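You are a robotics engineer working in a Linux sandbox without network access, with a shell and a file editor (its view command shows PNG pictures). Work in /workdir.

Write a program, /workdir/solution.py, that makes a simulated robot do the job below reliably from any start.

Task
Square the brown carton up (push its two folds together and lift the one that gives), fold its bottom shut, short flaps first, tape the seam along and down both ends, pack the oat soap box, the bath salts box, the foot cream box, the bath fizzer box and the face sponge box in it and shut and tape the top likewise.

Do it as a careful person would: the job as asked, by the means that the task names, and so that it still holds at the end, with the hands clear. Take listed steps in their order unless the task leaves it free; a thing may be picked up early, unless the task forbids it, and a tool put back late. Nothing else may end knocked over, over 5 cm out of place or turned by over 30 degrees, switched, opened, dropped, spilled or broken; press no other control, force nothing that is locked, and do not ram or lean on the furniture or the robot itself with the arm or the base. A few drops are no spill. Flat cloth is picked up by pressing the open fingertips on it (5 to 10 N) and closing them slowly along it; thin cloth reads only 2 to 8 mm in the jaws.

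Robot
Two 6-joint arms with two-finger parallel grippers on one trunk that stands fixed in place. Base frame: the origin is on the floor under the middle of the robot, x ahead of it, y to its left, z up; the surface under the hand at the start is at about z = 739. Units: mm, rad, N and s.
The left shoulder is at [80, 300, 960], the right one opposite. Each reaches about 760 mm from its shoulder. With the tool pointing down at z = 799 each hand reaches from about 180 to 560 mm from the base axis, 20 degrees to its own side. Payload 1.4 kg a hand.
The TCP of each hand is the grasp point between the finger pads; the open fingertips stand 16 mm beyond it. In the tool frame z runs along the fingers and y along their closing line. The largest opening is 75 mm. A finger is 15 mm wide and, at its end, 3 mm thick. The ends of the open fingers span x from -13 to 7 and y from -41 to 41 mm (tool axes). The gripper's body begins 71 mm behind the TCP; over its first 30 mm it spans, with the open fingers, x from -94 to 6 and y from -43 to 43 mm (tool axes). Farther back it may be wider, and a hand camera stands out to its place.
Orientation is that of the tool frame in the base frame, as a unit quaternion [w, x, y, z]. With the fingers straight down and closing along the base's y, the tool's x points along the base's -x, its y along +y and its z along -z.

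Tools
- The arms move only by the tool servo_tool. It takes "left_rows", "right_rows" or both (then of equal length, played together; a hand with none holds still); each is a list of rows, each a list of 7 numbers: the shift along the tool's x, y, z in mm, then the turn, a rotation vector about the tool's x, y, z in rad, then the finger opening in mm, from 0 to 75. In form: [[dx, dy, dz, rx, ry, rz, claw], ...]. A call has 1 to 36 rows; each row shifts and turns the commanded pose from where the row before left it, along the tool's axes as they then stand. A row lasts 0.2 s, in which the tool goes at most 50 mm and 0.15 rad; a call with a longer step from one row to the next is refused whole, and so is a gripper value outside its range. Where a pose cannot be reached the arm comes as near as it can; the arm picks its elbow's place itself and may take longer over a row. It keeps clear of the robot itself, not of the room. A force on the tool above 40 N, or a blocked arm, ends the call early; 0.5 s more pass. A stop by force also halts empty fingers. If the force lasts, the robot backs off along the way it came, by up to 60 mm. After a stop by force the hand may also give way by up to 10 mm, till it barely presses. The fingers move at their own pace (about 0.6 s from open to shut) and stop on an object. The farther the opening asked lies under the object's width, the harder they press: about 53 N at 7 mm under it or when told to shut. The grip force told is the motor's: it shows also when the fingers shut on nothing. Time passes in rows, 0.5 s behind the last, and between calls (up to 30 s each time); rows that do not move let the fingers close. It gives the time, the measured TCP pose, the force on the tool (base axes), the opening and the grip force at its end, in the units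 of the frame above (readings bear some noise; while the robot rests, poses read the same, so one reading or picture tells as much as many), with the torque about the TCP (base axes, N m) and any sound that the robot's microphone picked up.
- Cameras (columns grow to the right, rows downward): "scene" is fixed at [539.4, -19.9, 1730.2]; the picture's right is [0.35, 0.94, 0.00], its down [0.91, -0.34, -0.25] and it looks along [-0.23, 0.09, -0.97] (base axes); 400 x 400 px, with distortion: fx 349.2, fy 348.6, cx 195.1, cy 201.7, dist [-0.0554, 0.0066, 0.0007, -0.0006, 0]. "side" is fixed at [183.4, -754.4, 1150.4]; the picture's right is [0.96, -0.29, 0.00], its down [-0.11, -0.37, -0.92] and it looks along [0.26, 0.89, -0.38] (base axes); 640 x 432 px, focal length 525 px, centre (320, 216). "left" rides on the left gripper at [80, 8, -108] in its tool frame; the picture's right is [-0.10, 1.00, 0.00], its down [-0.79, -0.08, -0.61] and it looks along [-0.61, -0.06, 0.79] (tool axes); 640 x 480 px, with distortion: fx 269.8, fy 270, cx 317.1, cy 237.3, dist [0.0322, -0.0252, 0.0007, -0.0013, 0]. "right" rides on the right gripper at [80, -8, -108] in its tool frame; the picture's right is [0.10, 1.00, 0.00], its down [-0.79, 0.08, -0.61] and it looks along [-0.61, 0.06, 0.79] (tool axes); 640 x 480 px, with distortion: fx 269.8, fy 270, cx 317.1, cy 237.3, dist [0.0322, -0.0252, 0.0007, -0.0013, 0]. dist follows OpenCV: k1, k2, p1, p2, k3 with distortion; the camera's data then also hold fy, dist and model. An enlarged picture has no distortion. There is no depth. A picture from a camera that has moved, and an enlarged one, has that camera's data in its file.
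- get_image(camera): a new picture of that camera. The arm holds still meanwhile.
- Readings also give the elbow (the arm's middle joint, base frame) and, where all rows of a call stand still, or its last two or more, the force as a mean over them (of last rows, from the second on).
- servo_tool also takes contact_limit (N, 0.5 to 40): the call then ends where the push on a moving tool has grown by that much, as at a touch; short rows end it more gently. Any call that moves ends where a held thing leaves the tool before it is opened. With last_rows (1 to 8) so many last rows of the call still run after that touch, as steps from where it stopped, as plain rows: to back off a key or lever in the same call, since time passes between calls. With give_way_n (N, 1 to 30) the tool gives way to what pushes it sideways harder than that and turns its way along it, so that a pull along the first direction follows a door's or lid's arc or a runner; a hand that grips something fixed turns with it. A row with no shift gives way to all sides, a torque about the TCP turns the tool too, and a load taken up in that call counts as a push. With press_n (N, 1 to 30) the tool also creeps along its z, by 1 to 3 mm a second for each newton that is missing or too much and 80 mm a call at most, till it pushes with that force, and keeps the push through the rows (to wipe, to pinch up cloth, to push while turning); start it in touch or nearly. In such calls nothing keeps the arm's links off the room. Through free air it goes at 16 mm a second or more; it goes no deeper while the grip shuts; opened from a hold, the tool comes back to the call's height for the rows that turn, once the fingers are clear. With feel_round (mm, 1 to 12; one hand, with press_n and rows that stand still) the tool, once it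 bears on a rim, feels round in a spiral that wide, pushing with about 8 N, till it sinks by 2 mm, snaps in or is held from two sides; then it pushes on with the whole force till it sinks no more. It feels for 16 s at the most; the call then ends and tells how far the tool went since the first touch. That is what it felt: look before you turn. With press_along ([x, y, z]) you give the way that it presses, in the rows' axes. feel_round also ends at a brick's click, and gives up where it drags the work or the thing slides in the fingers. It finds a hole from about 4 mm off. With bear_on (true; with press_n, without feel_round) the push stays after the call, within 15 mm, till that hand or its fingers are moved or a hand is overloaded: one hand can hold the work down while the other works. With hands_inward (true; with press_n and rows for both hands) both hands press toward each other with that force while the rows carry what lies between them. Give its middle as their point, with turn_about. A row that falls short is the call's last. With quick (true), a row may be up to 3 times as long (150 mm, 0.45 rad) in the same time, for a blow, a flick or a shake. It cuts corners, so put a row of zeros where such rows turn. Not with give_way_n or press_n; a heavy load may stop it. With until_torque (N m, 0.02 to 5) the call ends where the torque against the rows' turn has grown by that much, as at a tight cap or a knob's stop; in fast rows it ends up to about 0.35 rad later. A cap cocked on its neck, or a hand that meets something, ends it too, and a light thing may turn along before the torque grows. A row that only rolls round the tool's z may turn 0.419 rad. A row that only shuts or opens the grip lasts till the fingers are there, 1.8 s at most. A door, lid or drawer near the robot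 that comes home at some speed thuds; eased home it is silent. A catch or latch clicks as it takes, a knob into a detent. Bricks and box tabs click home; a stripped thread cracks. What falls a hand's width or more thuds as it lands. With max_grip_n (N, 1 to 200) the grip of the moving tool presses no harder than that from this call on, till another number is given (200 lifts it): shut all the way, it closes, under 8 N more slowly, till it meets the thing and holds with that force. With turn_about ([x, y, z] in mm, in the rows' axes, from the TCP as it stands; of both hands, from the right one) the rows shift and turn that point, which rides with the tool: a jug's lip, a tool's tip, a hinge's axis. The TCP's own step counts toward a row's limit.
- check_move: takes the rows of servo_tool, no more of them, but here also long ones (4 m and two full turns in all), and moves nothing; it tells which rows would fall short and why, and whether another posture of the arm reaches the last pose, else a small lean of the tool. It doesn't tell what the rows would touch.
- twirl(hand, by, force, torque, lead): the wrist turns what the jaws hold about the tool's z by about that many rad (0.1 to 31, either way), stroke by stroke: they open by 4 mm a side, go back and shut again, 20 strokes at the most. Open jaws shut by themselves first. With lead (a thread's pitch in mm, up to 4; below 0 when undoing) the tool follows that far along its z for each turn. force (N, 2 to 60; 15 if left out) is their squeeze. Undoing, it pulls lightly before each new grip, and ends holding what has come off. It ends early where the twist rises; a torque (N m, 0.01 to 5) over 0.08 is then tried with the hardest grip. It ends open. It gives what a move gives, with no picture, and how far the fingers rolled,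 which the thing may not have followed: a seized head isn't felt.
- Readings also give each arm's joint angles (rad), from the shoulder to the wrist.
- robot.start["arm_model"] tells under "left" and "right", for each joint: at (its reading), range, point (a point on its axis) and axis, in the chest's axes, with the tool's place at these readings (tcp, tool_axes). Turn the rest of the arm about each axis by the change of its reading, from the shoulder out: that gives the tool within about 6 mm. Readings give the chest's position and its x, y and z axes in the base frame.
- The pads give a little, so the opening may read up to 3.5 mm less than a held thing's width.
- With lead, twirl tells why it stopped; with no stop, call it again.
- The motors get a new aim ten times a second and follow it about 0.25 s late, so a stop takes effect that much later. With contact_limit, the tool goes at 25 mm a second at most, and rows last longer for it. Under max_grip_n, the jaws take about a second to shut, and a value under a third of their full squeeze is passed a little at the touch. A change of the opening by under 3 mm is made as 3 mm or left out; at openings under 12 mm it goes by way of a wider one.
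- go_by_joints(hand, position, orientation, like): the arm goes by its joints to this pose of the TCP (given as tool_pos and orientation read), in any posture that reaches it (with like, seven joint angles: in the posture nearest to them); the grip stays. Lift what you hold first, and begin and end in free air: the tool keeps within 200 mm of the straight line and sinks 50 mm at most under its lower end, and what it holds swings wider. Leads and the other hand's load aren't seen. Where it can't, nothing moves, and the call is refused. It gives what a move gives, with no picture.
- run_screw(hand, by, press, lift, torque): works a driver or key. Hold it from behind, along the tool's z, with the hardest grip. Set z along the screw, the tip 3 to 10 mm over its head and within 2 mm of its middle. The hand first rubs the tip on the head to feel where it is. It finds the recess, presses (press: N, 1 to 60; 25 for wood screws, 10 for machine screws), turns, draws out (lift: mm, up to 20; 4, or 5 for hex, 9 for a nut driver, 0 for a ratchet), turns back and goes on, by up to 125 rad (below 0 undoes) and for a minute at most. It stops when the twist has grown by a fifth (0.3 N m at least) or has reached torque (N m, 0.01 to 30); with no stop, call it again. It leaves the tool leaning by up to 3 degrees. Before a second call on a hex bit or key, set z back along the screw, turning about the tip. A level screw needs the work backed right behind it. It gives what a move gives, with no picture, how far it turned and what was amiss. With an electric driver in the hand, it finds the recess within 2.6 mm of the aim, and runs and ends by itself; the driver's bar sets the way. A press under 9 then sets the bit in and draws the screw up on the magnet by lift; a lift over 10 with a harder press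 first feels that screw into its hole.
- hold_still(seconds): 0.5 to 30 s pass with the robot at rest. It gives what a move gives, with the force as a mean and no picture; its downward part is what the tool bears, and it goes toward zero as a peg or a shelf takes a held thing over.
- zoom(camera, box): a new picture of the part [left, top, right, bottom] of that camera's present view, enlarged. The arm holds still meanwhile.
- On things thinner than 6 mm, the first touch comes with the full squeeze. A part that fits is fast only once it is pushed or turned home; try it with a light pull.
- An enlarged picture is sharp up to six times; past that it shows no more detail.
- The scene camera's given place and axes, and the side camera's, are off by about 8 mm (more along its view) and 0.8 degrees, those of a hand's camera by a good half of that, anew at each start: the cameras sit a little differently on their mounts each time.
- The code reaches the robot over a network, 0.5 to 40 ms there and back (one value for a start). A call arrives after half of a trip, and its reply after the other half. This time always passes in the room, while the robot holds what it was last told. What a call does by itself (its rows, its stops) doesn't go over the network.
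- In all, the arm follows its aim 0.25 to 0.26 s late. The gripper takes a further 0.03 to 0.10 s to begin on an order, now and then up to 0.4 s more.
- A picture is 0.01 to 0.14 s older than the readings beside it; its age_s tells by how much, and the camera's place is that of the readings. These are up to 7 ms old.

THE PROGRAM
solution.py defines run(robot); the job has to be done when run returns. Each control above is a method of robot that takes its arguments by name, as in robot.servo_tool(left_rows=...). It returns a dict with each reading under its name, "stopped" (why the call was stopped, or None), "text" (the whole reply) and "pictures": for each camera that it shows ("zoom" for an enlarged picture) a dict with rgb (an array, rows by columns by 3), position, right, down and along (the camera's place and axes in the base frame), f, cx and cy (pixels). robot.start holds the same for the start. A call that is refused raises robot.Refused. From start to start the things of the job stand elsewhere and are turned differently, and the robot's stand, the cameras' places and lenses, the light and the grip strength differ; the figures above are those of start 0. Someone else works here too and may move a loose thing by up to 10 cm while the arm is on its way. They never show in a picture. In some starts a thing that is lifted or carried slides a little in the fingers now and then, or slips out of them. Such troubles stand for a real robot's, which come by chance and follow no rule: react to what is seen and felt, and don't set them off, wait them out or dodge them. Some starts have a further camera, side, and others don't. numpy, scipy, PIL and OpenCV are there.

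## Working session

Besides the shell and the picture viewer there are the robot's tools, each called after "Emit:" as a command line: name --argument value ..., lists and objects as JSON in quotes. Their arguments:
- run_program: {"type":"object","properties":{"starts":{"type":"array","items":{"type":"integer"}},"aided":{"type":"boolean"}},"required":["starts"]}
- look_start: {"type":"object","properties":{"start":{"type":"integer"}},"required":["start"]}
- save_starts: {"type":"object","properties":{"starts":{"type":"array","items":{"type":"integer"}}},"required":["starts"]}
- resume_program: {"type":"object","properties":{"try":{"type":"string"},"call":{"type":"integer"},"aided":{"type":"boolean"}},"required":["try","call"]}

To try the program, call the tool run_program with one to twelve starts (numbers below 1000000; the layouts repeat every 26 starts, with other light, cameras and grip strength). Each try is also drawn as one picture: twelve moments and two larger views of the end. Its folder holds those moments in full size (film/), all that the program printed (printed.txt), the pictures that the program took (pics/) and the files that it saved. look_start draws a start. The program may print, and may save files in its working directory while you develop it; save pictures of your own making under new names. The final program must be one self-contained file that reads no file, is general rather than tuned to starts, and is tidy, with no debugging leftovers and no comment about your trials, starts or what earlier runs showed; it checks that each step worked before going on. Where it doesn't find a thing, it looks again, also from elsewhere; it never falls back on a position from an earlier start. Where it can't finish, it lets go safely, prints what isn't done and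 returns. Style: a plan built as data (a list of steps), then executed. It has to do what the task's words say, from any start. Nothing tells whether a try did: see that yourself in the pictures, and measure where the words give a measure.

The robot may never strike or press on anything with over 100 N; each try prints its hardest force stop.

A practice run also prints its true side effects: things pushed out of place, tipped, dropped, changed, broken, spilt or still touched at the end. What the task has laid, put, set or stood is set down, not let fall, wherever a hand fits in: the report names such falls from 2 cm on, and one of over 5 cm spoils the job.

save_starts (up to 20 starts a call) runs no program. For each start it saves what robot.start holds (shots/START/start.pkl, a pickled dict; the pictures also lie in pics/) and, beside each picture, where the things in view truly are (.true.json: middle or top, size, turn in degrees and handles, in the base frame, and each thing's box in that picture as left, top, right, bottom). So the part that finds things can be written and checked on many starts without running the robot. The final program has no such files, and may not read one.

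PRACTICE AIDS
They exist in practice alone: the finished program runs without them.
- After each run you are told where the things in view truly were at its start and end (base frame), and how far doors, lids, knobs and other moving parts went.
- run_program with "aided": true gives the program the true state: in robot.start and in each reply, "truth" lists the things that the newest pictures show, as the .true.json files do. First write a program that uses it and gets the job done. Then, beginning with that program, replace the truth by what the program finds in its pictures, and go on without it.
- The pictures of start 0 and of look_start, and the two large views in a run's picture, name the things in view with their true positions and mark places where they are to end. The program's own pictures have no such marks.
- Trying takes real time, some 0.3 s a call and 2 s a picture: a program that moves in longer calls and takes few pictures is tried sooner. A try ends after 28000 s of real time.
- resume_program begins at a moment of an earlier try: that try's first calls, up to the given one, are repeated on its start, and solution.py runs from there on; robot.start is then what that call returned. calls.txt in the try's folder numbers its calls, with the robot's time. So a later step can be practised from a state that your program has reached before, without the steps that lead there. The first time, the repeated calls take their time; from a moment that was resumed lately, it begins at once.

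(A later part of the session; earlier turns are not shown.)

```bash
cd /workdir && cat src/g_job.py
```

```text
from f_bench import *

# ---------------------------------------------------------------- the ways to do each thing

SWINGS = sorted(range(-72, 73, 12), key=abs)
INWARD = [R for R in TURNS if R[1, 2] > 0.45 + 0.4 * min(0, R[0, 2]) and R[2, 2] < -0.4]
SLANTS = sorted(itertools.product(range(-60, 61, 15), (0, 10, -10, 20, -20), (0, 12, -12, 24, -24)),
                key=lambda slant: np.abs(slant) @ (1, 4, 3))
# A fingertip holds on an upright wall with its flat side, but not with its end.
BEARINGS = [(lean, tilt, roll + flip) for tilt, roll in ((36, 0), (31, 33), (31, -33), (25, 50), (25, -50))
            for lean in (25, 45, 5, 65) for flip in (0, 180)]
# Dragging fingertips bend and roll by this much before the flat carton follows.
BACKLASH = 9
GUN_GRASPS = [gun_grasp(lean, flip) for lean in (0, 15, 30, 42, 52) for flip in (1, -1)]
GUN = load("tape gun", None, TAPING_GRASP)


def slidings(course, point, out, force):
    """The ways for each hand to lead the carton through some states."""
    body, poses = course[0].bounds(), [carton.pose for carton in course]
    return [Ways(functools.partial(sliding, body, poses, h, point + s * out * (body.half + 3), s * out, force), BEARINGS)
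            for h, s in SIDE.items()]


def draggings(course, point, out, force):
    """The ways for each hand to drag the flat carton by its upper face."""
    body, poses = course[0].bounds(), [carton.pose for carton in course]
    return [ways(functools.partial(sliding, body, poses, h, point + s * out, -EY, force),
                 (10, 25, 40), [0], (0, 75, -75)) for h, s in SIDE.items()]


def squarings(carton, trays):
    """The ways for each hand to take its fold, by some aims of its path."""
    def outline(hand, *option):
        return {hand: [aim for k, aim in enumerate(squaring(carton, trays, hand, *option)) if k in (0, 1, 3, 6, 9)]}
    return [ways(functools.partial(outline, h), (0, -20, 20), (42, 36, 30), (0.2, 0, 0.4, 0.6)) for h in SIDE]


def reachings(carton):
    return ways(lambda hand, swing: standing(carton, None, hand, swing, 1 if swing > 0 else -1), SIDE, SWINGS)


def creasings(carton, *flaps):
    """The ways to crease each of some flaps, if it still needs that."""
    return [ways(functools.partial(creasing, carton, k), SIDE, SWINGS, (1, -1), (0, 22, -22, 44, -44))
            for k in flaps if carton.flaps[k] < 14]


def short_foldings(carton):
    """The ways to crease each flap, and to press them with each hand alone and with both together."""
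    one = functools.cache(functools.partial(short_folding, carton))
    left, right = (ways(functools.partial(one, h), (15, 30, 0, 40), (0, 15 * s, 30 * s)) for h, s in SIDE.items())
    return [left, right, *creasings(carton, 0, 2), together(left, right)]


def long_foldings(carton, side):
    return ways(functools.partial(long_folding, carton, side), (0, 45, -45, 80, -80), SIDE, ROOFS)


def holdings(carton):
    right = [gun_aim(carton.top, place) for place in (READY, *STRIP[1][:2])]
    return ways(lambda lean: {"right": right, "left": holding(carton, lean)["left"][::2]}, (35, 25, 45), load=GUN)


def steadyings(carton):
    """The gun's way over the far half of the seam, and the ways for the left hand beside it."""
    right = [gun_aim(carton.top, place) for place in (*STRIP[2][:2], *STRIP[3][:2], TEAR)]

    def both(R, along):
        left = steadying(carton.top, R, along)["left"]
        return {"right": right, "left": left[:1] * 2 + left[2:] * 3}
    return [ways(lambda: {"right": right}, load=GUN), ways(both, INWARD, (50, 98), load=GUN)]


def tapings(carton):
    alone, steadied = steadyings(carton)
    return [alone, holdings(carton), steadied]


def closings(carton):
    half_shut = carton.bent(1, 45)
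    return [*tapings(carton), long_foldings(carton, 1), long_foldings(half_shut, -1),
            *creasings(carton, 1), *creasings(half_shut, 3)]


def rolled(carton):
    """The carton as it rolls a quarter turn over its far foot edge."""
    bounds = carton.bounds()
    corner = np.sign((np.cross(UP, carton.pose.R[:, 0]) + UP) @ carton.pose.R) * (0, 1, 1)
    edge = bounds.pose @ Pose(-corner * bounds.half)
    return [carton._replace(pose=edge @ Pose(ZERO, turn(EX, a)) @ edge.inverse() @ carton.pose)
            for a in range(0, 91, 15)]


def rollings(carton):
    """The fingertips lift it by points low on the near side, between which it swings."""
    R, course = carton.pose.R, rolled(carton)
    return slidings(course, np.cross(UP, R[:, 0]) @ R * (0, 48, 36) - 14 * UP @ R, EX, 8)


def placings(carton):
    return [ways(functools.partial(placing, carton, GIFTS[name] / 2, slot, 35 * bool(slot.under)),
                 (12, 5, 0), (0, -8), (0, 180), (20, 0)) for name, slot in SLOTS.items()]


# ---------------------------------------------------------------- the job

class Job(Bench):
    """The steps. Each does what is still missing of its goal, and raises Failed if it falls short."""

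    fold_height, aside = 9, 0

    def approach(self, paths):
        """Bring the hands to the first aims of their paths, and an idle one out of the way."""
        rig = self.rig
        for h in SIDE:
            if h not in paths and not rig.arms[h].load.weight:
                rig.park(h)
        for h, path in paths.items():
            if h == "left" and "right" in paths and rig.gaps(h, rig.arms[h].solve(path[0].pose)[0], 0, rig.blocks) < 30:
                rig.park("right")
            rig.travel(h, path[0])

    def follow(self, paths, first=1, last=None, **options):
        self.rig.move({h: path[first:last] for h, path in paths.items()}, **options)

    def let_go(self):
        """Bring the hands clear, and put what they hold back where it lay."""
        self.rig.withdraw()
        for h, arm in self.rig.arms.items():
            if arm.load.weight:
                self.set_down(h, self.place(arm.load.names[0]))
        self.rig.park()

    # ------------------------------------------------------------ moving things

    def carry(self, both, options, states):
        """Lead the carton between two fingertips; on the way it may come to be in any of some states."""
        paths = {h: way.make(*option)[h] for h, way, option in zip(SIDE, both, options)}
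        self.approach(paths)
        self.guesses += states
        self.chosen = options
        self.rig.lead({h: path[1:-2] for h, path in paths.items()}, 12)
        self.note("lags", option=self.rig.lags[3 - len(paths["left"]):])  # DEV
        self.follow(paths, -2, speed=12)

    def leading(self, carton, last, least):
        """The ease of sliding the carton to a pose, and the ways and options of two fingertips that do it."""
        leadings = draggings if carton.is_flat else slidings
        if carton.is_flat:
            last = carton.pose.toward(last, 1 + BACKLASH / max(BACKLASH, apart(carton.pose, last)))
            force, grips = 5, [(vec(x, -3, along), (140 - x) * EX) for x in (25, 65) for along in (0, 35, -35)]
        else:
            force, z = (6 + len(self.packed) / 2, 10) if carton.below else (2 + carton.flaps[0] / 22, -22)
            grips = [(vec(0, along, z), s * EX) for along in (0, 35, -35) for s in (1, -1)]
            if abs(carton.pose.R[2, 2]) > 0.9:
                grips += [(vec(along, 0, z), s * EY) for along in (0, 60, -60) for s in (1, -1)]
        rough, fine = carton.course(last, 4), carton.course(last, 1 + int(apart(carton.pose, last) / 25))
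        rooms = [self.room(state.bounds(), overhang=55) for state in rough]
        room = min(rooms[1:]) - min(0, rooms[0] + 5)
        best = least, None
        for point, out in grips:
            ease, options = min(0.32, 0.2 + room / 60) - norm(point) / 600, []
            for way in leadings(rough, point, out, force):
                if ease > best[0] and (rough[2].pose.R @ out)[1] > 0:
                    rated, option, _ = self.rate(way, ["table"], enough=0.28, least=best[0])
                    ease, options = min(ease, rated), [*options, option]
            if options and ease > best[0]:
                best = ease, (leadings(fine + fine[-1:], point, out, force), options)
        return best

    def slide(self, goal):
        """Slide the carton to a goal, or to a stage from where another grip leads on."""
        carton, last = self.carton, goal
        best, grip = self.leading(carton, goal, 0)
        for out, swing in itertools.product((0, 45, 90), (0.5, 0.3, 0.7, 0, 1)):
            if best > 0.17:
                break
            stage = Pose((carton.pose.p + goal.p) / 2 + out * EX, carton.pose.toward(goal, swing).R)
            ease, first = self.leading(carton, stage, best)
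            if first:
                ease = min(ease, self.leading(carton._replace(pose=stage), goal, best or 0.01)[0])
            if ease > best:
                best, grip, last = ease, first, stage
        if not grip:
            raise Failed("the arms have no room for moving the carton")
        self.note("slide", ease=best, option=(last, grip[0][0].make.args[3], grip[1]))  # DEV
        self.carry(*grip, [carton.at(state.pose) for state in carton.course(last, 2)[:0:-1]])
        self.expect(carton.at(last))
        self.see_carton()

    def bring(self, needs, *space):
        """Move the carton to where the hands can do what is needed."""
        for slides in range(5):
            goal = self.station(self.carton, needs, *space)
            if apart(goal.pose, self.carton.pose) < 1 + 8 * slides:
                return
            self.slide(goal.pose)

    def pickings(self, name, pose, hand, grasp):
        """Down to a thing, with the fingers open round it."""
        blocks = self.rig.blocks
        wide = min(75, 20 + 2 * np.abs(grasp.R[:, 1]) @ blocks[name].half) if name in GIFTS else 60
        way = UP - 0.5 * (pose @ grasp).R[:, 2] * (1, 1, 0)
        near = [Block(block.pose + -6 * UP * other.endswith("tray"), block.half)
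                for other, block in blocks.items() if other not in (name, "handle")]
        return {hand: [Aim(pose @ grasp + up * way, round(wide), ZERO, near) for up in (70, 32, 0)]}

    def take(self, name, hand, grasp):
        """Go down to a thing while it is seen to lie still, grip it and lift it."""
        rig, still = self.rig, 0
        for _ in range(9):
            before, half = self.place(name), rig.blocks[name].half
            over, *down = self.pickings(name, before, hand, grasp)[hand]
            if rig.ease({hand: [over, *down]}, (*rig.blocks, "other arm")) < -0.2:
                raise Failed("the %s has been moved out of the hand's reach" % name)
            if apart(over.pose, rig.arms[hand].aim.pose) > 30 + 20 * still:
                self.approach({hand: [over]})
            if still > (name in GIFTS):
                break
            if still:
                rig.move({hand: down[0]}, 12)
            rig.wait(0.5)
            seen = self.see(name, [self.eyes.look(hand)])
            turns = range(0, 360, 90 if half[0] == half[1] else 180) if name in GIFTS else [0]
            self.mark(name, min((seen @ level(0, 0, 0, yaw) for yaw in turns), key=lambda pose: apart(pose, before)))
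            still = still + 1 if norm(seen.p - before.p) < 4 + 2 * still else 0
        lag = rig.steer(hand, down, 12)
        rig.grip(hand, 0, SLOTS[name].squeeze if name in GIFTS else 200)
        self.note("grip", option=(lag, rig.width(hand), rig.reading[hand + "_grasp_force"]))  # DEV
        rig.arms[hand].load = load(name, half, squared(grasp))
        thickness = 2 * half[np.abs(grasp.R[:, 1]).argmax()] if name in GIFTS else 22
        if (not -5 < rig.width(hand) - thickness < 3 + apart(grasp, squared(grasp)) / 3
                or self.see_load(hand, *(grasp.inverse().p, 2) * (name in GIFTS)) > 14):
            self.release(hand, over.grip)
            raise Failed("the fingers have missed the " + name)
        is_free = rig.gaps(hand, rig.arms[hand].solve(over.pose)[0], 0, rig.blocks) > 5
        rig.move({hand: Aim((over if is_free else down[0]).pose, 0)}, 15)

    def release(self, hand, opening):
        self.rig.arms[hand].load = NO_LOAD
        self.rig.grip(hand, opening, 16)
        self.rig.grip(hand, opening)

    def set_down(self, hand, pose):
        rig, arm = self.rig, self.rig.arms[hand]
        name = arm.load.names[0]
        self.approach({hand: [Aim(pose @ arm.load.grasp + 60 * UP, 0)]})
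        self.see_load(hand)
        over, _, low = self.pickings(name, pose, hand, arm.load.grasp)[hand]
        rig.steer(hand, [Aim(low.pose + z * UP, 0) for z in (40, 26, 14)], 15, np.inf)
        arm.load = NO_LOAD
        self.mark(name, pose)
        try:
            rig.shift(hand, rig.lag(hand, low) * UP - 3 * UP, speed=4, rest=1)
        finally:
            self.release(hand, low.grip)
        rig.move({hand: over})
        self.see(name, [self.eyes.look(hand)])

    def relay(self, name, hand, grasps, places, later):
        """Move a thing to one of some places, where the hand that needs it can take it in a later grasp."""
        def rate(pose, grasps, least=-1, by=hand):
            takings = ways(functools.partial(self.pickings, name, pose, by), grasps)
            return self.rate(takings, self.rig.blocks, enough=EASY, least=least)[0]

        eases = np.minimum([rate(self.place(name), [grasp]) for grasp in grasps], 0.1)
        likely = [k for k in np.argsort(-eases, kind="stable")[:4 if name in GIFTS else 10] if eases[k] >= -0.15]
        best, choice = -0.2, None
        for place in places:
            then = rate(place, later, best, PACKER if name in GIFTS else "right")
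            for k in likely if then > best else ():
                ease = min(then, rate(place, [squared(grasps[k])], best), EASY) + eases[k] - max(eases)
                if ease > best:
                    best, choice = ease, (grasps[k], place)
            if best >= 0.2:
                break
        if not choice:
            raise Failed("the arm has no room for moving the " + name)
        self.note("relay", ease=best, option=(max(eases), choice[1], choice[0].R))  # DEV
        self.take(name, hand, choice[0])
        self.set_down(hand, choice[1])

    # ------------------------------------------------------------ squaring

    def reach_folds(self):
        """Bring the fingertips down beside both folds; gives their paths."""
        carton, trays = self.carton, self.trays()
        self.chosen = [self.choose("squaring", way, ["table"], least=-0.3)[0] for way in squarings(carton, trays)]
        paths = {h: squaring(carton, trays, h, *option, self.fold_height) for h, option in zip(SIDE, self.chosen)}
        self.approach(paths)
        self.guesses = [lying(carton.flat, angle) for angle in (34, 0, 22, 50, 70, 90)]
        self.follow(paths, 1, 2, speed=10, rest=2)
        return paths

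    def span(self):
        return norm(self.rig.pose("right") @ TIP - self.rig.pose("left") @ TIP)

    def pry(self, paths):
        """Push the left fold against the right hand, which lifts the other fold till it gives."""
< truncated lines 301-382 >
...       self.follow(paths, 1, 5, speed=15, rest=2)
            self.follow(paths, 5, -2, speed=18)
            self.note("hangs", snap=last.pose.p)  # DEV
            self.follow(paths, -2, -1, speed=8, rest=1)
        finally:
            self.rig.grip(hand, 40)
        self.follow(paths, -1)
        self.expect(last, first)
        self.see_carton()
        if not self.carton.is_upright:
            raise Failed("the carton does not stand")

    # ------------------------------------------------------------ folding

    def crease(self, k):
        for way in creasings(self.carton, k):
            (hand, *_), paths = self.choose("creasing a flap", way)
            self.approach(paths)
            try:
                self.follow(paths, 1, 3, speed=14, rest=3)
                self.follow(paths, 3, 5, speed=12, rest=10)
                self.note("creased", snap=None)  # DEV
                self.follow(paths, 5, 6, speed=12)
            finally:
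                self.rig.grip(hand, 40)
            self.follow(paths, 6, speed=14)
            self.expect(self.carton.bent(k, 25))
            self.see_carton()
        if creasings(self.carton, k):
            raise Failed("a flap has not been creased")

    def fold_short(self):
        self.bring(short_foldings)
        self.crease(0)
        self.crease(2)
        self.bring(short_foldings)
        _, paths = self.choose("the short flaps", short_foldings(self.carton)[-1])
        self.approach(paths)
        self.follow(paths, speed=10)
        self.note("in", snap=None)  # DEV
        self.rig.wait(15)
        self.rig.move({h: [Aim(aim.pose, 0) for aim in path[-2:2:-1]] for h, path in paths.items()}, 15)
        self.expect(self.carton._replace(flaps=(90, 0, 90, 0)))
        self.rig.move({h: Aim(arm.aim.pose + 60 * UP, 0) for h, arm in self.rig.arms.items()})
        self.see_carton()
        if min(self.carton.flaps[::2]) < 81:
            raise Failed("a short flap does not stay down")

    def fold_long(self):
        self.bring(closings)
        for k in (1, 3):
            self.crease(k)
            if self.carton.flaps[k] < 34:
                _, paths = self.choose("a long flap", long_foldings(self.carton, 2 - k))
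                self.approach(paths)
                self.follow(paths, 1, -2, speed=10, rest=1)
                self.note("long", snap=None)  # DEV
                self.follow(paths, -2, -1, speed=10)
                self.rig.wait(10)
                self.follow(paths, -1, speed=14)
                self.expect(self.carton.bent(k, 45))
                self.see_carton()
            if self.carton.flaps[k] < 34:
                raise Failed("a long flap has not been folded")

    def turn_over(self):
        if not self.carton.below:
            self.expect(Carton(self.carton.pose @ Pose(ZERO, turn(EX, 180)), below=90, skew=-self.carton.skew))
        while not self.carton.is_upright and self.carton.pose.R[2, 1] > -0.9:
            self.bring(lambda carton: [*rollings(carton), reachings(rolled(carton)[-1])], lambda carton: rolled(carton)[::6])
            first, last = rolled(self.carton)[::6]
            both, further = rollings(first), rolled(last)[-1]
            self.carry(both, [self.choose("turning the carton over", way)[0] for way in both], [last, further])
            self.expect(last, first, further)
            self.see_carton()
            if abs(self.carton.pose.R[2, 2] - first.pose.R[2, 2]) < 0.5:
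                raise Failed("the carton has not rolled over")
        self.stand(lambda carton: [*placings(carton), *short_foldings(carton)])

    # ------------------------------------------------------------ taping

    def turn_gun(self):
        """Lay the gun crosswise, unless the wrist can already take it the right way round."""
        def has_room(gun):
            (head, handle), own = gun_blocks(gun).values(), ("tape gun", "handle", "tape tray")
            return min(self.room(head, own), self.room(handle, own, 200)) > 22

        as_it_lies = ways(lambda: self.pickings("tape gun", self.gun, "right", TAPING_GRASP))
        if self.rate(as_it_lies, self.rig.blocks)[0] < -0.12:
            guns = (foot @ Pose(-part) for part in (HEEL, HUB * (1, 1, 0))
                    for foot in self.spots("tape gun", vec(27, 24, 29), self.gun @ (part - 25 * EY)))
            self.relay("tape gun", "right", GUN_GRASPS, filter(has_room, guns), [TAPING_GRASP])

    def return_gun(self):
        homes = [self.gun_home @ level(*HUB, yaw) @ Pose(-HUB - back * EX) for back in (0, 15) for yaw in (0, 8, -8)]
        self.relay("tape gun", "right", GUN_GRASPS, homes, GUN_GRASPS)
        if apart(self.gun @ Pose(HUB), self.gun_home @ Pose(HUB)) > 50:
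            raise Failed("the tape gun is not at its place")

    def hold(self):
        """Press the long flaps shut with the left hand."""
        paths = holding(self.carton, *self.choose("holding the flaps", holdings(self.carton), enough=EASY)[0])
        self.approach(paths)
        self.follow(paths, speed=10, rest=2)
        self.note("held", snap=None)  # DEV
        if self.rig.lag("left", paths["left"][-1])[2] < -14:
            raise Failed("the long flaps do not shut")

    def roll(self, stroke):
        """Press the roller on and run it along a stroke; tells whether tape was heard to come off."""
        rig, top, normal = self.rig, self.carton.top @ Pose(self.aside * EY), stroke.normal
        first, last, off = vec(*stroke.first), vec(*stroke.last), vec(normal[0], normal[2], 0)
        press, trim, heard = 5.5 + 1.5 * normal[2], ZERO, len(rig.sounds)
        legs = np.linspace(first, last, 2 + int(norm((last - first)[:2]) / 22 + 0.5))
        self.see_load("right")
        grasp = rig.arms["right"].load.grasp
        o = []  # DEV
        for place, force in ((first + (24, 10, 0) * off, 0), (first, 1), *((leg, press) for leg in legs),
                             (last + 2 * off, 0), (last + 12 * off, 0)):
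            aim = gun_aim(top, place, grasp, -force * normal)
            n = len(rig.sounds)  # DEV
            rig.move({"right": aim._replace(pose=aim.pose + top.R @ trim)}, 7, rest=1)
            lag = rig.lag("right", aim) @ top.R
            trim = np.clip(trim + 0.7 * (lag - normal * (lag @ normal) * (force > 0)), -20, 20)
            o.append("%d,%d,%d" % tuple(((place[0], 0, place[1]) - lag).round()) + "".join(w[0].upper() for w in rig.sounds[n:]))  # DEV
        self.note("roll", option=o[2:])  # DEV
        return rig.sounds[heard:].count("rip") >= len(legs) - 2

    def lay_strip(self, stroke):
        for self.aside in self.aside + vec(0, -16, 16):
            if self.roll(stroke):
                return
        raise Failed("the tape does not stick")

    def tape(self):
        self.bring(tapings)
        rig, top = self.rig, self.carton.top

        def gun_at(place):
            return gun_aim(top, place, rig.arms["right"].load.grasp)

        steady = steadying(top, *self.choose("steadying the carton", steadyings(self.carton)[1])[0])
        self.turn_gun()
        self.take("tape gun", "right", TAPING_GRASP)
        self.hold()
        self.aside = 0
        self.guesses = [self.carton._replace(flaps=(90, angle) * 2) for angle in (90, 45)]
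        rig.travel("right", gun_at(READY))
        self.lay_strip(STRIP[0])
        rig.move({"right": gun_at((-134, 42, 5))}, 10)
        self.lay_strip(STRIP[1])
        rig.shift("left", 60 * UP, speed=12)
        rig.travel("left", steady["left"][0])
        self.lay_strip(STRIP[2])
        rig.move({"right": gun_at((150, 24, 56))}, 10)
        self.follow(steady, speed=10, rest=1)
        self.lay_strip(STRIP[3])
        heard = len(rig.sounds)
        for lift in (0, 25, 50):
            if "snap" not in rig.sounds[heard:]:
                rig.move({"right": gun_at(TEAR + lift * EY)}, 15)
        self.note("cut", option=rig.sounds[heard:], snap=None)  # DEV
        rig.move({"left": steady["left"][1::-1]}, 12)
        self.set_down("right", self.gun)
        views = self.eyes.watch(self.carton.pose.p)
        self.see_carton(views)
        bare = bare_spots(views, self.carton)
        self.note("tape", option=100 * bare_spots.contrasts)  # DEV
        if bare:
            raise Failed("the tape is missing in %d places" % bare)
        self.expect(self.carton._replace(flaps=(90,) * 4))

    # ------------------------------------------------------------ packing

    def make_ready(self):
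        """Move the open carton to where the packing hand reaches into it."""
        self.bring(placings)

    def packings(self, name):
        box, hand, slot, base = self.rig.blocks[name], PACKER, SLOTS[name], self.base(name)

        def whole(lean, tilt, facing, yaw, entry):
            half = np.abs(turn(UP, facing) @ box.half)
            picked = self.pickings(name, box.pose, hand, gift_grasp(box.half, slot, facing, tilt))
            return {hand: picked[hand][::2] + placing(self.carton, half, slot, base, lean, tilt, yaw, entry)[hand]}
        return ways(whole, (12, 5, 0), (0, -8), facings(box.half), (0, 180), (20, 0))

    def fetch(self, name):
        """Set a box that is hard to reach down where the packing hand can take it from above."""
        pose, half = self.rig.blocks[name]
        hand, wish = (PACKER, vec(400, 260, 0)) if pose.p[1] > -40 else (OTHER[PACKER], vec(420, 40, 0))
        grasps = [gift_grasp(half, SLOTS[name], facing, *slant) for slant in SLANTS for facing in facings(half)]
        self.relay(name, hand, grasps, self.spots(name, half, wish), grasps[:len(facings(half))])

    @contextlib.contextmanager
    def reaching_in(self, path):
        """Go to the start of a path into the carton and, whatever happens on it, come back the same way."""
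        self.approach({PACKER: path})
        try:
            yield
        finally:
            passed = [aim for aim in path[:0:-1] if aim.pose.p[2] > self.rig.pose(PACKER).p[2]]
            self.rig.move({PACKER: [Aim(aim.pose) for aim in passed + path[:1]]}, 20)

    def pack(self, name):
        rig, hand = self.rig, PACKER
        if self.rate(self.packings(name), rig.blocks, enough=0.05)[0] < 0.05:
            self.fetch(name)
        (_, tilt, facing, *_), paths = self.choose("packing the " + name, self.packings(name), rig.blocks, 0.12)
        over, _, *path = paths[hand]
        grasp = gift_grasp(rig.blocks[name].half, SLOTS[name], facing, tilt)
        self.take(name, hand, grasp)
        with self.reaching_in(path):
            self.see_load(hand)
            slid = path[-1].pose.R @ (rig.arms[hand].load.centre - grasp.inverse().p)
            rig.steer(hand, shifted(path[:-2], -slid), 14)
            for across in (0, 6, -6):
                down = shifted(path[-2:], across * self.carton.pose.R[:, 1] - slid)
                lag = rig.steer(hand, [down[0], *down], 14)
                self.note("low", option=lag)  # DEV
                if lag[2] > -9:
                    break
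            else:
                raise Failed("the %s does not go in" % name)
            self.release(hand, over.grip - 13)
            rig.move({hand: [Aim(aim.pose) for aim in path[-2:0:-1]]}, 14)
            half = np.abs(turn(UP, facing) @ rig.blocks[name].half).round(1)
            place = vec(0, 32 * SLOTS[name].side, FLOOR + self.base(name) + half[2])
            self.see_packed(name, Block(Pose(place), half), [self.eyes.look(hand)])
            self.note("placed", inside=1)  # DEV

    def spread(self):
        """Open the fingers between the two outer boxes, which slides them to the walls."""
        rig, hand = self.rig, PACKER
        across = np.mean([box.pose.p[1] for box in self.packed.values()])
        _, paths = self.choose("the gap in the carton", ways(functools.partial(spreading, self.carton, across),
                                                             (0, 180), (20, 0)))
        path, middle = paths[hand], self.carton.pose.R @ (0, -1 - across, 0)
        with self.reaching_in(path):
            rig.steer(hand, path[1:], 14)
            rig.move({hand: [Aim(path[-1].pose + t * middle, 39 * t) for t in (0.35, 0.55, 0.75, 0.88, 1)]}, rest=3)
            rig.move({hand: [Aim(aim.pose + middle, 20) for aim in path[:0:-1]]}, 14)
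            views = [self.eyes.look(hand)]
            for name, (pose, half) in self.packed.items():
                self.see_packed(name, Block(Pose((pose.p[0], 44 * SLOTS[name].side, pose.p[2])), half), views)
            self.note("spread", inside=1)  # DEV
        if np.ptp([box.pose.p[1] for box in self.packed.values()]) < 93:
            raise Failed("the gap between the boxes is too narrow")

    # ------------------------------------------------------------ carrying the plan out

    def recover(self, step):
        """After a failure, bring the hands clear and see how things stand."""
        self.let_go()
        if self.carton:
            self.see_carton()
            for name in step.things:
                if name in GIFTS:
                    self.see_lost(name)
                else:
                    self.see_gun()

    def attempt(self, step):
        self.rig.doubted, self.chosen = (), []
        for tries in range(6):
            try:
                if tries:
                    self.recover(step)
                if not self.packed.keys() & step.things:
                    step.action(self, *GIFTS.keys() & step.things)
                return True
            except Failed as trouble:
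                print("%s: %s" % (step.goal, trouble))
                self.rig.doubted += tuple(map(str, self.chosen))
                self.note("failed", failed=1)  # DEV
        return False


Step = namedtuple("Step", "goal action things", defaults=((),))


def shutting(end):
    return [Step("fold the short %s flaps in" % end, Job.fold_short),
            Step("fold the long %s flaps over them" % end, Job.fold_long),
            Step("tape the %s seam along and down both ends" % end, Job.tape, ["tape gun"])]


def packing(*names):
    return [Step("pack the " + name, Job.pack, [name]) for name in names]


PLAN = [Step("find the things on the table", Job.survey),
        Step("push the carton's folds together and lift the one that gives", Job.unfold),
        Step("square the carton up", Job.square),
        Step("stand it with its bottom up", Job.stand),
        *shutting("bottom"),
        Step("turn the carton over", Job.turn_over),
        Step("bring it within reach", Job.make_ready),
        *packing("bath salts box", "oat soap box"),
        Step("make room between them", Job.spread),
        *packing("foot cream box", "face sponge box", "bath fizzer box"),
        *shutting("top"),
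        Step("put the tape gun back", Job.return_gun, ["tape gun"])]


def run(robot):
    job = Job(robot)
    for k, step in enumerate(PLAN):
        if not job.attempt(step):
            print("Not done: " + "; ".join(step.goal for step in PLAN[k:]))
            break
    job.attempt(Step("bring the hands clear", Job.let_go))
```

```bash
cd /workdir && sed -n 298,385p src/g_job.py; cat dry.sh go.sh at.sh lg.sh
```

```text
    def pry(self, paths):
        """Push the left fold against the right hand, which lifts the other fold till it gives."""
        rig = self.rig
        lags = {h: rig.lag(h, path[1]) for h, path in paths.items()}
        self.note("landed", option=tuple(lags.values()), snap=self.rig.pose("left").p)  # DEV
        if lags["right"][2] < -7:
            pose, half = rig.blocks["tape tray"]
            rig.blocks["tape tray"] = Block(pose, half + (5, 5, 0))
            raise Failed("the right fingers do not get down to the table")
        for h in SIDE:
            paths[h] = shifted(paths[h], -lags["right"] * (1, 1, 0) - lags[h] * UP)

        def go(*stages, wider=0, share=1):
            aims = {h: [Aim(path[k].pose, path[k].grip and path[k].grip + wider, share * path[k].force) for k in stages]
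                    for h, path in paths.items()}
            rig.move(aims, 8, rest=1)
            return self.span()

        for wider in (0, 3.5, -3.5):
            if go(2, wider=wider) < 360 or (shut := go(3, wider=wider)) < 340:
                self.note("slipped", option=(wider, rig.width("right")), snap=None)  # DEV
                self.fold_height -= 0.7
                raise Failed("a fingertip has slipped over its fold")
            self.note("shut", option=(*lags.values(), shut, rig.width("right")), snap=None)  # DEV
            if go(4, 5, 6, wider=wider) < shut - 8:
                go(7, 8, 9, wider=wider)
                go(8, 7, wider=wider, share=0.3)
                go(6, wider=wider, share=0)
                return
            go(3, wider=wider)
        raise Failed("the carton's folds do not give")

    def unfold(self):
        if self.carton.is_flat:
            self.bring(lambda carton: [*squarings(carton, self.trays()), reachings(lying(carton.flat, 90))],
                       lambda carton: [carton, lying(carton.flat, 98)])
            self.pry(self.reach_folds())
            self.expect(*self.guesses)
            self.rig.withdraw()
            self.see_carton()
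        if self.carton.is_flat:
            raise Failed("the carton has fallen flat again")

    def square(self):
        rig, flat = self.rig, self.carton.flat
        paths = self.reach_folds()
        self.follow(paths, 2, speed=10)
        self.note("square", snap=None)  # DEV
        onward = overbending(flat, rig.pose("right"))
        self.follow(onward, 0, 1, speed=6, rest=1)
        self.note("span", option=norm(rig.pose("right") @ TIP - rig.pose("left") @ TIP), snap=None)  # DEV
        if self.span() > 265:
            rig.move({h: [aim._replace(force=0.3 * aim.force) for aim in path[:5:-1]] for h, path in paths.items()}, 8)
            raise Failed("the carton has not come square between the hands")
        self.expect(*self.guesses[::-1])
        rig.shift("left", flat.R @ (-20, 0, 20))
        rig.shift("left", flat.R @ (-10, 0, 50))
        rig.park("left")
        self.follow(onward, 1, 4, speed=10)
        self.note("over", snap=None)  # DEV
        rig.wait(10)
        self.follow(onward, 4, speed=12)
        self.see_carton()
        if not -20 < self.carton.skew < 7:
            raise Failed("the carton does not stay square")

    def stand(self, needs=short_foldings):
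        """Stand the lying carton at a place where the hands can do what is needed next."""
        if self.carton.is_upright:
            return
        if self.rate(reachings(self.carton), enough=0)[0] < 0:
            self.bring(lambda carton: [reachings(carton)])
        first = self.carton

        def standings(last):
            return ways(functools.partial(standing, first, last.pose), SIDE, SWINGS, (1, -1))

        upright = first._replace(pose=level(*first.pose.p[:2], self.height + first.foot, heading(first.pose.R[:, 0])))
        last = self.station(upright, lambda carton: [*needs(carton), standings(carton)])
        (hand, *_), paths = self.choose("standing the carton up", standings(last))
        self.approach(paths)
        self.guesses += [last, upright]
        try:
            self.follow(paths, 1, 5, speed=15, rest=2)
            self.follow(paths, 5, -2, speed=18)
            self.note("hangs", snap=last.pose.p)  # DEV
            self.follow(paths, -2, -1, speed=8, rest=1)
# dry.sh FROM TO [first last]
A=$1; B=$2; shift; shift; rm -f /tmp/dry_*.txt
seq $A $B | xargs -P2 -I{} sh -c "python3 dev/dry3.py {} $* > /tmp/dry_{}.txt 2>&1"
cat /tmp/dry_*.txt | python3 drysum.py
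cat > /workdir/solution.py <<F
import sys; sys.path.insert(0,'/workdir/dev')
from devjob import *
def run(robot): logged(robot,$1)
F
# at.sh RUN STEP : call number to resume from
t=$(grep "^== $2 " runs/$1/log.txt | sed 's/.*(\([0-9]*\) s.*/\1/'); awk -v t=$t '$4=="hold_still" && $2>t-1.2 && $2<t+1.2 {n=$1} END {print n}' runs/$1/calls.txt
echo $1 >> /workdir/resumes.txt
# lg.sh RUN FROMSTEP [TOSTEP] [exclude]
sed -n "/^== $2 /,/^== ${3:-99} /p" runs/$1/log.txt | grep -vE "head pan|${4:-lags|roll |station}" | cut -c1-135
```

```bash
cd /workdir && cat src/b_motion.py
```

```text
from a_geometry import *

# ---------------------------------------------------------------- motion

Aim = namedtuple("Aim", "pose grip force near", defaults=(None, ZERO, ()))
Aim.__doc__ = """A tool pose, the finger opening, the force to put on the work there,
and the blocks that nothing but shut fingertips may touch."""
Load = namedtuple("Load", "names grasp balls weight centre contact")
Load.__doc__ = """What a hand carries: the names of its blocks, the tool's pose on it, and in the
tool frame the balls that fill it, its weight's centre and the point that does the work."""
NO_LOAD = Load((), Pose(), np.zeros((0, 4)), 0, ZERO, TIP)
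DOWN = axes(-UP, -EX)
TURNS = [turn(UP, way) @ turn(EY, -lean) @ turn(UP, roll - way) @ DOWN
         for lean in range(0, 76, 15)
         for way in np.linspace(0, 360, max(1, round(22 * sin(lean))), endpoint=False)
         for roll in range(0, 360, 30)]
PARKED = vec(0.1, -0.7, 2.1, 1.15, 1.57, 0)


def tip_at(point, R):
    return Pose(point - R @ TIP, R)


def shifted(path, by):
    return [aim._replace(pose=aim.pose + by) for aim in path]


class Arm:
    """One arm. Its poses are true ones; its joint angles and its command are the motors'."""

    def __init__(self, hand):
        self.hand = hand
        self.base, self.offsets = Pose(), np.zeros(6)
        self.aim = self.command = None
        self.load, self.push, self.astray = NO_LOAD, ZERO, False

    def pose_at(self, q):
        return self.base @ tool_pose(self.hand, q + self.offsets)

    def solve(self, pose):
        """Joint angles for a pose, and how far (rad) they are from any limit."""
        q, margin = joints(self.hand, self.base.inverse() @ pose)
        q -= self.offsets
        return q, min(margin, *(q - JOINT_LOW).tolist(), *(JOINT_HIGH - q).tolist())

    def joints(self):
        return self.solve(self.aim.pose)[0]

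    def yielding(self, aim):
        """The joint angles under whose command the soft joints come to rest at the aim."""
        q = self.solve(aim.pose)[0]
        torque = joint_torque(self.hand, q + self.offsets, self.load.contact, aim.force)
        torque += joint_torque(self.hand, q + self.offsets, self.load.centre, UP * self.load.weight)
        return np.clip(q + torque / JOINT_STIFFNESS, JOINT_LOW, JOINT_HIGH)

    def balls(self, q, grip=None):
        grip = self.aim.grip if grip is None else grip
        carried = np.vstack([hand_balls(self.hand, grip), self.load.balls])
        balls = arm_balls(self.hand, np.atleast_2d(q) + self.offsets, carried)
        balls[..., :3] = self.base @ balls[..., :3]
        return balls


class Rig:
    """The robot, its last readings and the blocks that its arms keep clear of."""

    berth, doubted = 10, ()

    def __init__(self, robot):
        self.robot = robot
        self.reading = robot.start
        self.arms = {h: Arm(h) for h in SIDE}
        self.blocks = {}
        self.sounds = []
        self.random = np.random.default_rng(0)
        self.take_stock()

    def take_stock(self, *hands):
        """Take the measured poses for the commanded ones."""
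        for h in hands or SIDE:
            arm = self.arms[h]
            arm.command, arm.astray = self.read_pose(h), bool(hands)
            arm.aim = Aim(self.pose(h), 0 if arm.load.weight else min(75, max(0, self.width(h))))

    def read_pose(self, hand):
        w, x, y, z = self.reading[hand + "_orientation"]
        return Pose(self.reading[hand + "_tool_pos"], Rotation.from_quat([x, y, z, w]).as_matrix())

    def angles(self, hand):
        return joints(hand, self.read_pose(hand))[0]

    def pose(self, hand):
        return self.arms[hand].pose_at(self.angles(hand))

    def width(self, hand):
        return self.reading[hand + "_width"]

    def force(self, hand):
        return vec(*self.reading.get(hand + "_mean force", self.reading[hand + "_force"]))

    def wait(self, seconds):
        self.reading = self.robot.hold_still(seconds=seconds)

    def move(self, paths, speed=25, rest=0):
        """Lead the hands through lists of aims, together, at so many mm a row."""
        paths = {h: [p] if isinstance(p, Aim) else p for h, p in paths.items()}
        tracks = {h: [self.arms[h].aim] for h in paths}
        for i in range(max(map(len, paths.values()))):
            legs, count = {}, 1
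            for h, path in paths.items():
                a, b = tracks[h][-1], path[min(i, len(path) - 1)]
                legs[h] = a, b
                contact = self.arms[h].load.contact
                count = max(count, norm(b.pose.p - a.pose.p) / speed, norm(b.force - a.force) / 4,
                            norm(b.pose @ contact - a.pose @ contact) / speed,
                            norm(turn_vector(a.pose.R.T @ b.pose.R)) / min(0.13, speed / 150))
            count = int(np.ceil(count - 1e-6))
            for h, (a, b) in legs.items():
                pivot = Pose(self.arms[h].load.contact)
                tracks[h] += [Aim((a.pose @ pivot).toward(b.pose @ pivot, t) @ pivot.inverse(),
                                  a.grip if b.grip is None else b.grip,
                                  a.force + (b.force - a.force) * t)
                              for t in np.arange(1, count + 1) / count]
        steps = [{h: track[k] for h, track in tracks.items()}
                 for k in range(1, len(tracks[next(iter(tracks))]))]
        self.play(steps + steps[-1:] * rest)

    def play(self, steps, **options):
        rows, origins = {h: [] for h in steps[0]}, []
        for k, step in enumerate(steps):
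            commands = {h: tool_pose(h, self.arms[h].yielding(aim)) for h, aim in step.items()}
            jumps = [self.arms[h].command.inverse() @ c for h, c in commands.items()]
            count = 1 + int(max(max(norm(j.p) / 49, norm(turn_vector(j.R)) / 0.147) for j in jumps))
            origins += [k] * count
            for h, aim in step.items():
                arm = self.arms[h]
                first = arm.command
                for t in np.arange(1, count + 1) / count:
                    command = first.toward(commands[h], t)
                    row = arm.command.inverse() @ command
                    rows[h].append([float(v) for v in (*row.p, *turn_vector(row.R), aim.grip)])
                    arm.command, arm.aim, arm.push = command, aim, aim.force
        aims = {h: arm.aim for h, arm in self.arms.items()}
        for k in range(0, len(origins), 36):
            self.reading = self.robot.servo_tool(**{h + "_rows": r[k:k + 36] for h, r in rows.items()}, **options)
            self.sounds += re.findall(r"\w+", str(self.reading.get("heard", "")))
            self.berth = min(20, self.berth + 3 * ("meet the robot's body" in self.reading["text"]))
            trouble = self.reading["stopped"]
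            for h, arm in self.arms.items():
                arm.astray |= h + " hand out of reach" in self.reading["text"]
                if arm.load.weight and (self.width(h) < 12 or h + " hand): the held thing left" in str(trouble)):
                    trouble, arm.load = "the %s has slipped from the fingers" % arm.load.names[0], NO_LOAD
            if self.reading["stopped"]:
                self.take_stock()
            if idle := re.search(r"row (\d+).*the held thing left", str(trouble)):
                return self.play([{**aims, **step} for step in steps[origins[k + int(idle[1]) - 1]:]], **options)
            if trouble:
                raise Failed(trouble)

    def resync(self, hand):
        """After a row that fell short, bring the robot's command back to the one kept here."""
        arm = self.arms[hand]
        if arm.astray:
            x, y, z, w = Rotation.from_matrix(arm.command.R).as_quat().tolist()
            try:
                self.reading = self.robot.go_by_joints(hand=hand, position=arm.command.p.tolist(),
                                                       orientation=[w, x, y, z])
                arm.astray = False
            except self.robot.Refused:
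                self.take_stock(hand)

    def shift(self, hand, by, **options):
        aim = self.arms[hand].aim
        self.move({hand: Aim(aim.pose + by, aim.grip)}, **options)

    def grip(self, hand, opening, force=200):
        self.play([{hand: self.arms[hand].aim._replace(grip=opening)}] * 3, max_grip_n=force)

    def lag(self, hand, aim):
        contact = self.arms[hand].load.contact
        return aim.pose @ contact - self.pose(hand) @ contact

    def steer(self, hand, path, speed, limit=28):
        """Follow a path aim by aim, making up for where the soft arm comes to rest; gives the last lag."""
        trim = ZERO
        for aim in path:
            self.move({hand: aim._replace(pose=aim.pose + trim)}, speed, rest=1)
            lag = self.lag(hand, aim)
            if norm(lag) > limit:
                raise Failed("the %s hand has met something on its way" % hand)
            trim = np.clip(trim + 0.7 * lag, -10, 10)
        return lag

    def lead(self, paths, speed):
        """Follow paths with a thing between both hands' tips, squeezing along the line between them."""
        trims, swing = {h: ZERO for h in SIDE}, np.eye(3)
        for pair in zip(*(paths[h] for h in SIDE)):
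            aims = dict(zip(SIDE, pair))
            self.move({h: aim._replace(pose=aim.pose + trims[h], force=swing @ aim.force)
                       for h, aim in aims.items()}, speed, rest=1)
            lags = {h: self.lag(h, aim) * (1, 1, 0) for h, aim in aims.items()}
            line = pair[0].pose @ TIP - pair[1].pose @ TIP
            askew = lags["left"] - lags["right"]
            trims = {h: np.clip(trims[h] + 0.5 * (lags[h] - s * unit(line) * (askew @ unit(line)) / 2), -30, 30)
                     for h, s in SIDE.items()}
            swing = turn(UP, heading(line - askew) - heading(line))
            self.lags = getattr(self, "lags", [])[-20:] + ["%d,%d/%d,%d" % (*lags["left"][:2], *lags["right"][:2])]  # DEV
            if max(map(norm, lags.values())) > 45 or askew @ unit(line) > 24:
                raise Failed("the fingertips have slipped")

    def gaps(self, hand, q, grip=None, ignore=()):
        """Clearance (mm) of the arm at each of the joint angles."""
        balls = self.arms[hand].balls(q, grip)
        ignore = (*ignore, *self.arms[hand].load.names)
        blocks = ROBOT_BLOCKS + [b for name, b in self.blocks.items() if name not in ignore]
        gaps = [block_gap(balls, block) for block in blocks]
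        gaps.append(block_gap(balls[:, :-LINK_BALLS], Block(Pose(SHOULDER * (1, SIDE[hand], 1)), vec(55, 55, 55))))
        if "other arm" not in ignore:
            other = self.arms[OTHER[hand]]
            gaps.append(ball_gap(balls, other.balls(other.joints())) - 10)
        return np.min(gaps, 0)

    def ease(self, paths, ignore=(), beat=-np.inf):
        """How easily the paths can be followed; below zero they cannot.

        An ignored other arm is taken to be on its own path, or else parked.
        """
        score, angles = 1, {}
        for h, path in paths.items():
            angles[h] = []
            for aim in path:
                q, margin = self.arms[h].solve(aim.pose)
                score = min(score, margin - 0.05)
                if score <= beat:
                    return score
                angles[h].append(q)
        for h, path in paths.items():
            for aim, q in zip(path, angles[h]):
                if aim.near and score > beat:
                    balls = self.arms[h].balls(q, aim.grip)[:, 0 if aim.grip else FINGERTIP_BALLS:]
                    score = min(score, *(block_gap(balls, block)[0] / 25 for block in aim.near))
        if score <= beat:
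            return score
        grips = {h: max(a.grip or 0 for a in path) for h, path in paths.items()}
        commands = {h: [(self.arms[h].yielding(aim) if aim.force.any() else q) - self.arms[h].offsets
                        for aim, q in zip(path, angles[h])] for h, path in paths.items()}
        balls = {h: arm.balls(angles[h] + commands[h], grips[h]) if h in paths else arm.balls(PARKED)
                 for h, arm in self.arms.items()}
        if "other arm" in ignore:
            score = min(score, (ball_gap(*balls.values()).min() - 8) / 50)
        for h in paths:
            score = min(score, self.gaps(h, angles[h], grips[h], ignore).min() / 60,
                        (block_gap(balls[h], ROBOT_BLOCKS[0]).min() - self.berth) / 30)
        return score

    def best(self, make, options, ignore=(), enough=np.inf, least=-np.inf):
        """The easiest of the paths that make(*option) gives: (ease, option, paths).

        An option that has just failed counts as barely possible, and as less with each failure.
        """
        best = (least, None, None)
        for option in options:
            paths = make(*option)
            score = self.ease(paths, ignore, best[0]) if paths else least
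            if self.doubted and score > best[0] and str(option) in self.doubted:
                score = min(score, 0.1) - 0.04 * self.doubted.count(str(option))
            if score > best[0]:
                best = (score, option, paths)
            if score >= enough:
                break
        return best

    def route(self, hand, goal, grip, ignore):
        """Joint angles that lead from the arm's aim to the goal through free air."""
        arm = self.arms[hand]
        first = arm.joints()
        ends = np.array([first, goal])
        weight = vec(450, 450, 400, 250, 200, 130) + 150 * bool(arm.load.weight > 3)
        end_gaps = self.gaps(hand, ends, grip, ignore)

        def margin(q):
            return arm.solve(arm.pose_at(q))[1]

        def free(a, b, room):
            q = np.linspace(a, b, int(norm((b - a) * weight) / 20) + 2)
            away = norm((q[:, None] - ends) * weight)
            needed = np.minimum(room, (end_gaps - 3 + 0.1 * away).min(1))
            return (all((self.gaps(hand, q[k::3], grip, ignore) >= needed[k::3]).all() for k in (1, 0, 2)[:len(q)])
                    and min(map(margin, q)) > min(0.2, *map(margin, ends)) - 0.1)

        def length(way):
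            return norm(np.diff(way, axis=0) * weight).sum()

        low, high = JOINT_LOW + vec(.2, .8, .7, .25, .3, .25), JOINT_HIGH - vec(.2, .2, .2, .25, .3, .25)
        for room, spread in ((35, 0.5), (25, 0.8), (15, 1.2), (8, 1.2)):
            ways = [ends]
            for _ in range(300):
                size = spread * self.random.uniform(0.2, 1)
                common = self.random.normal(0, size, 6)
                shares = [(0.5,), (0.1, 0.9), (0, 1), (0.1,), (0.9,)][self.random.integers(5)]
                vias = [first + (goal - first) * t + common + self.random.normal(0, size / 3, 6)
                        for t in shares]
                ways.append(np.array([first, *np.clip(vias, low, high), goal]))
            for way in sorted(ways, key=length):
                if all(free(a, b, room) for a, b in zip(way, way[1:])):
                    return way
        raise Failed("no free way for the %s arm" % hand)

    def travel(self, hand, aim, ignore=(), speed=40):
        """Go to an aim round everything known."""
        self.resync(hand)
        arm = self.arms[hand]
        grip = arm.aim.grip if aim.grip is None else aim.grip
        way = self.route(hand, arm.solve(aim.pose)[0], grip, ignore)
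        for a, b in zip(way, way[1:]):
            p, R, _ = forward(hand, np.linspace(a, b, 9))
            rows = max(norm(np.diff(p + R @ arm.load.contact, axis=0)).max() / speed,
                       norm(np.diff(p, axis=0)).max() / speed,
                       norm(turn_vector(np.swapaxes(R[:-1], 1, 2) @ R[1:])).max() / 0.125,
                       np.abs(b - a).max() / 8 / 0.2) * 8.4
            self.move({hand: [Aim(arm.pose_at(q), grip) for q in np.linspace(a, b, int(rows) + 2)[1:]]}, speed, rest=1)
            self.resync(hand)

    def park(self, *hands):
        for h in hands or SIDE:
            if norm(self.arms[h].joints() - PARKED) > 0.02:
                self.travel(h, Aim(self.arms[h].pose_at(PARKED)))

    def withdraw(self):
        """Ease off whatever the hands press on, and raise them till they are clear."""
        paths = {}
        for h, arm in self.arms.items():
            paths[h] = [Aim(arm.aim.pose + -15 * arm.push / max(norm(arm.push), 1), arm.aim.grip)]
            while len(paths[h]) < 11 and self.gaps(h, arm.solve(paths[h][-1].pose)[0], None, ["other arm"]) < 15:
                higher = paths[h][-1].pose.back(8) + 14 * UP
                if arm.solve(higher)[1] < 0:
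                    break
                paths[h].append(Aim(higher, arm.aim.grip))
        self.move(paths, 12)
```

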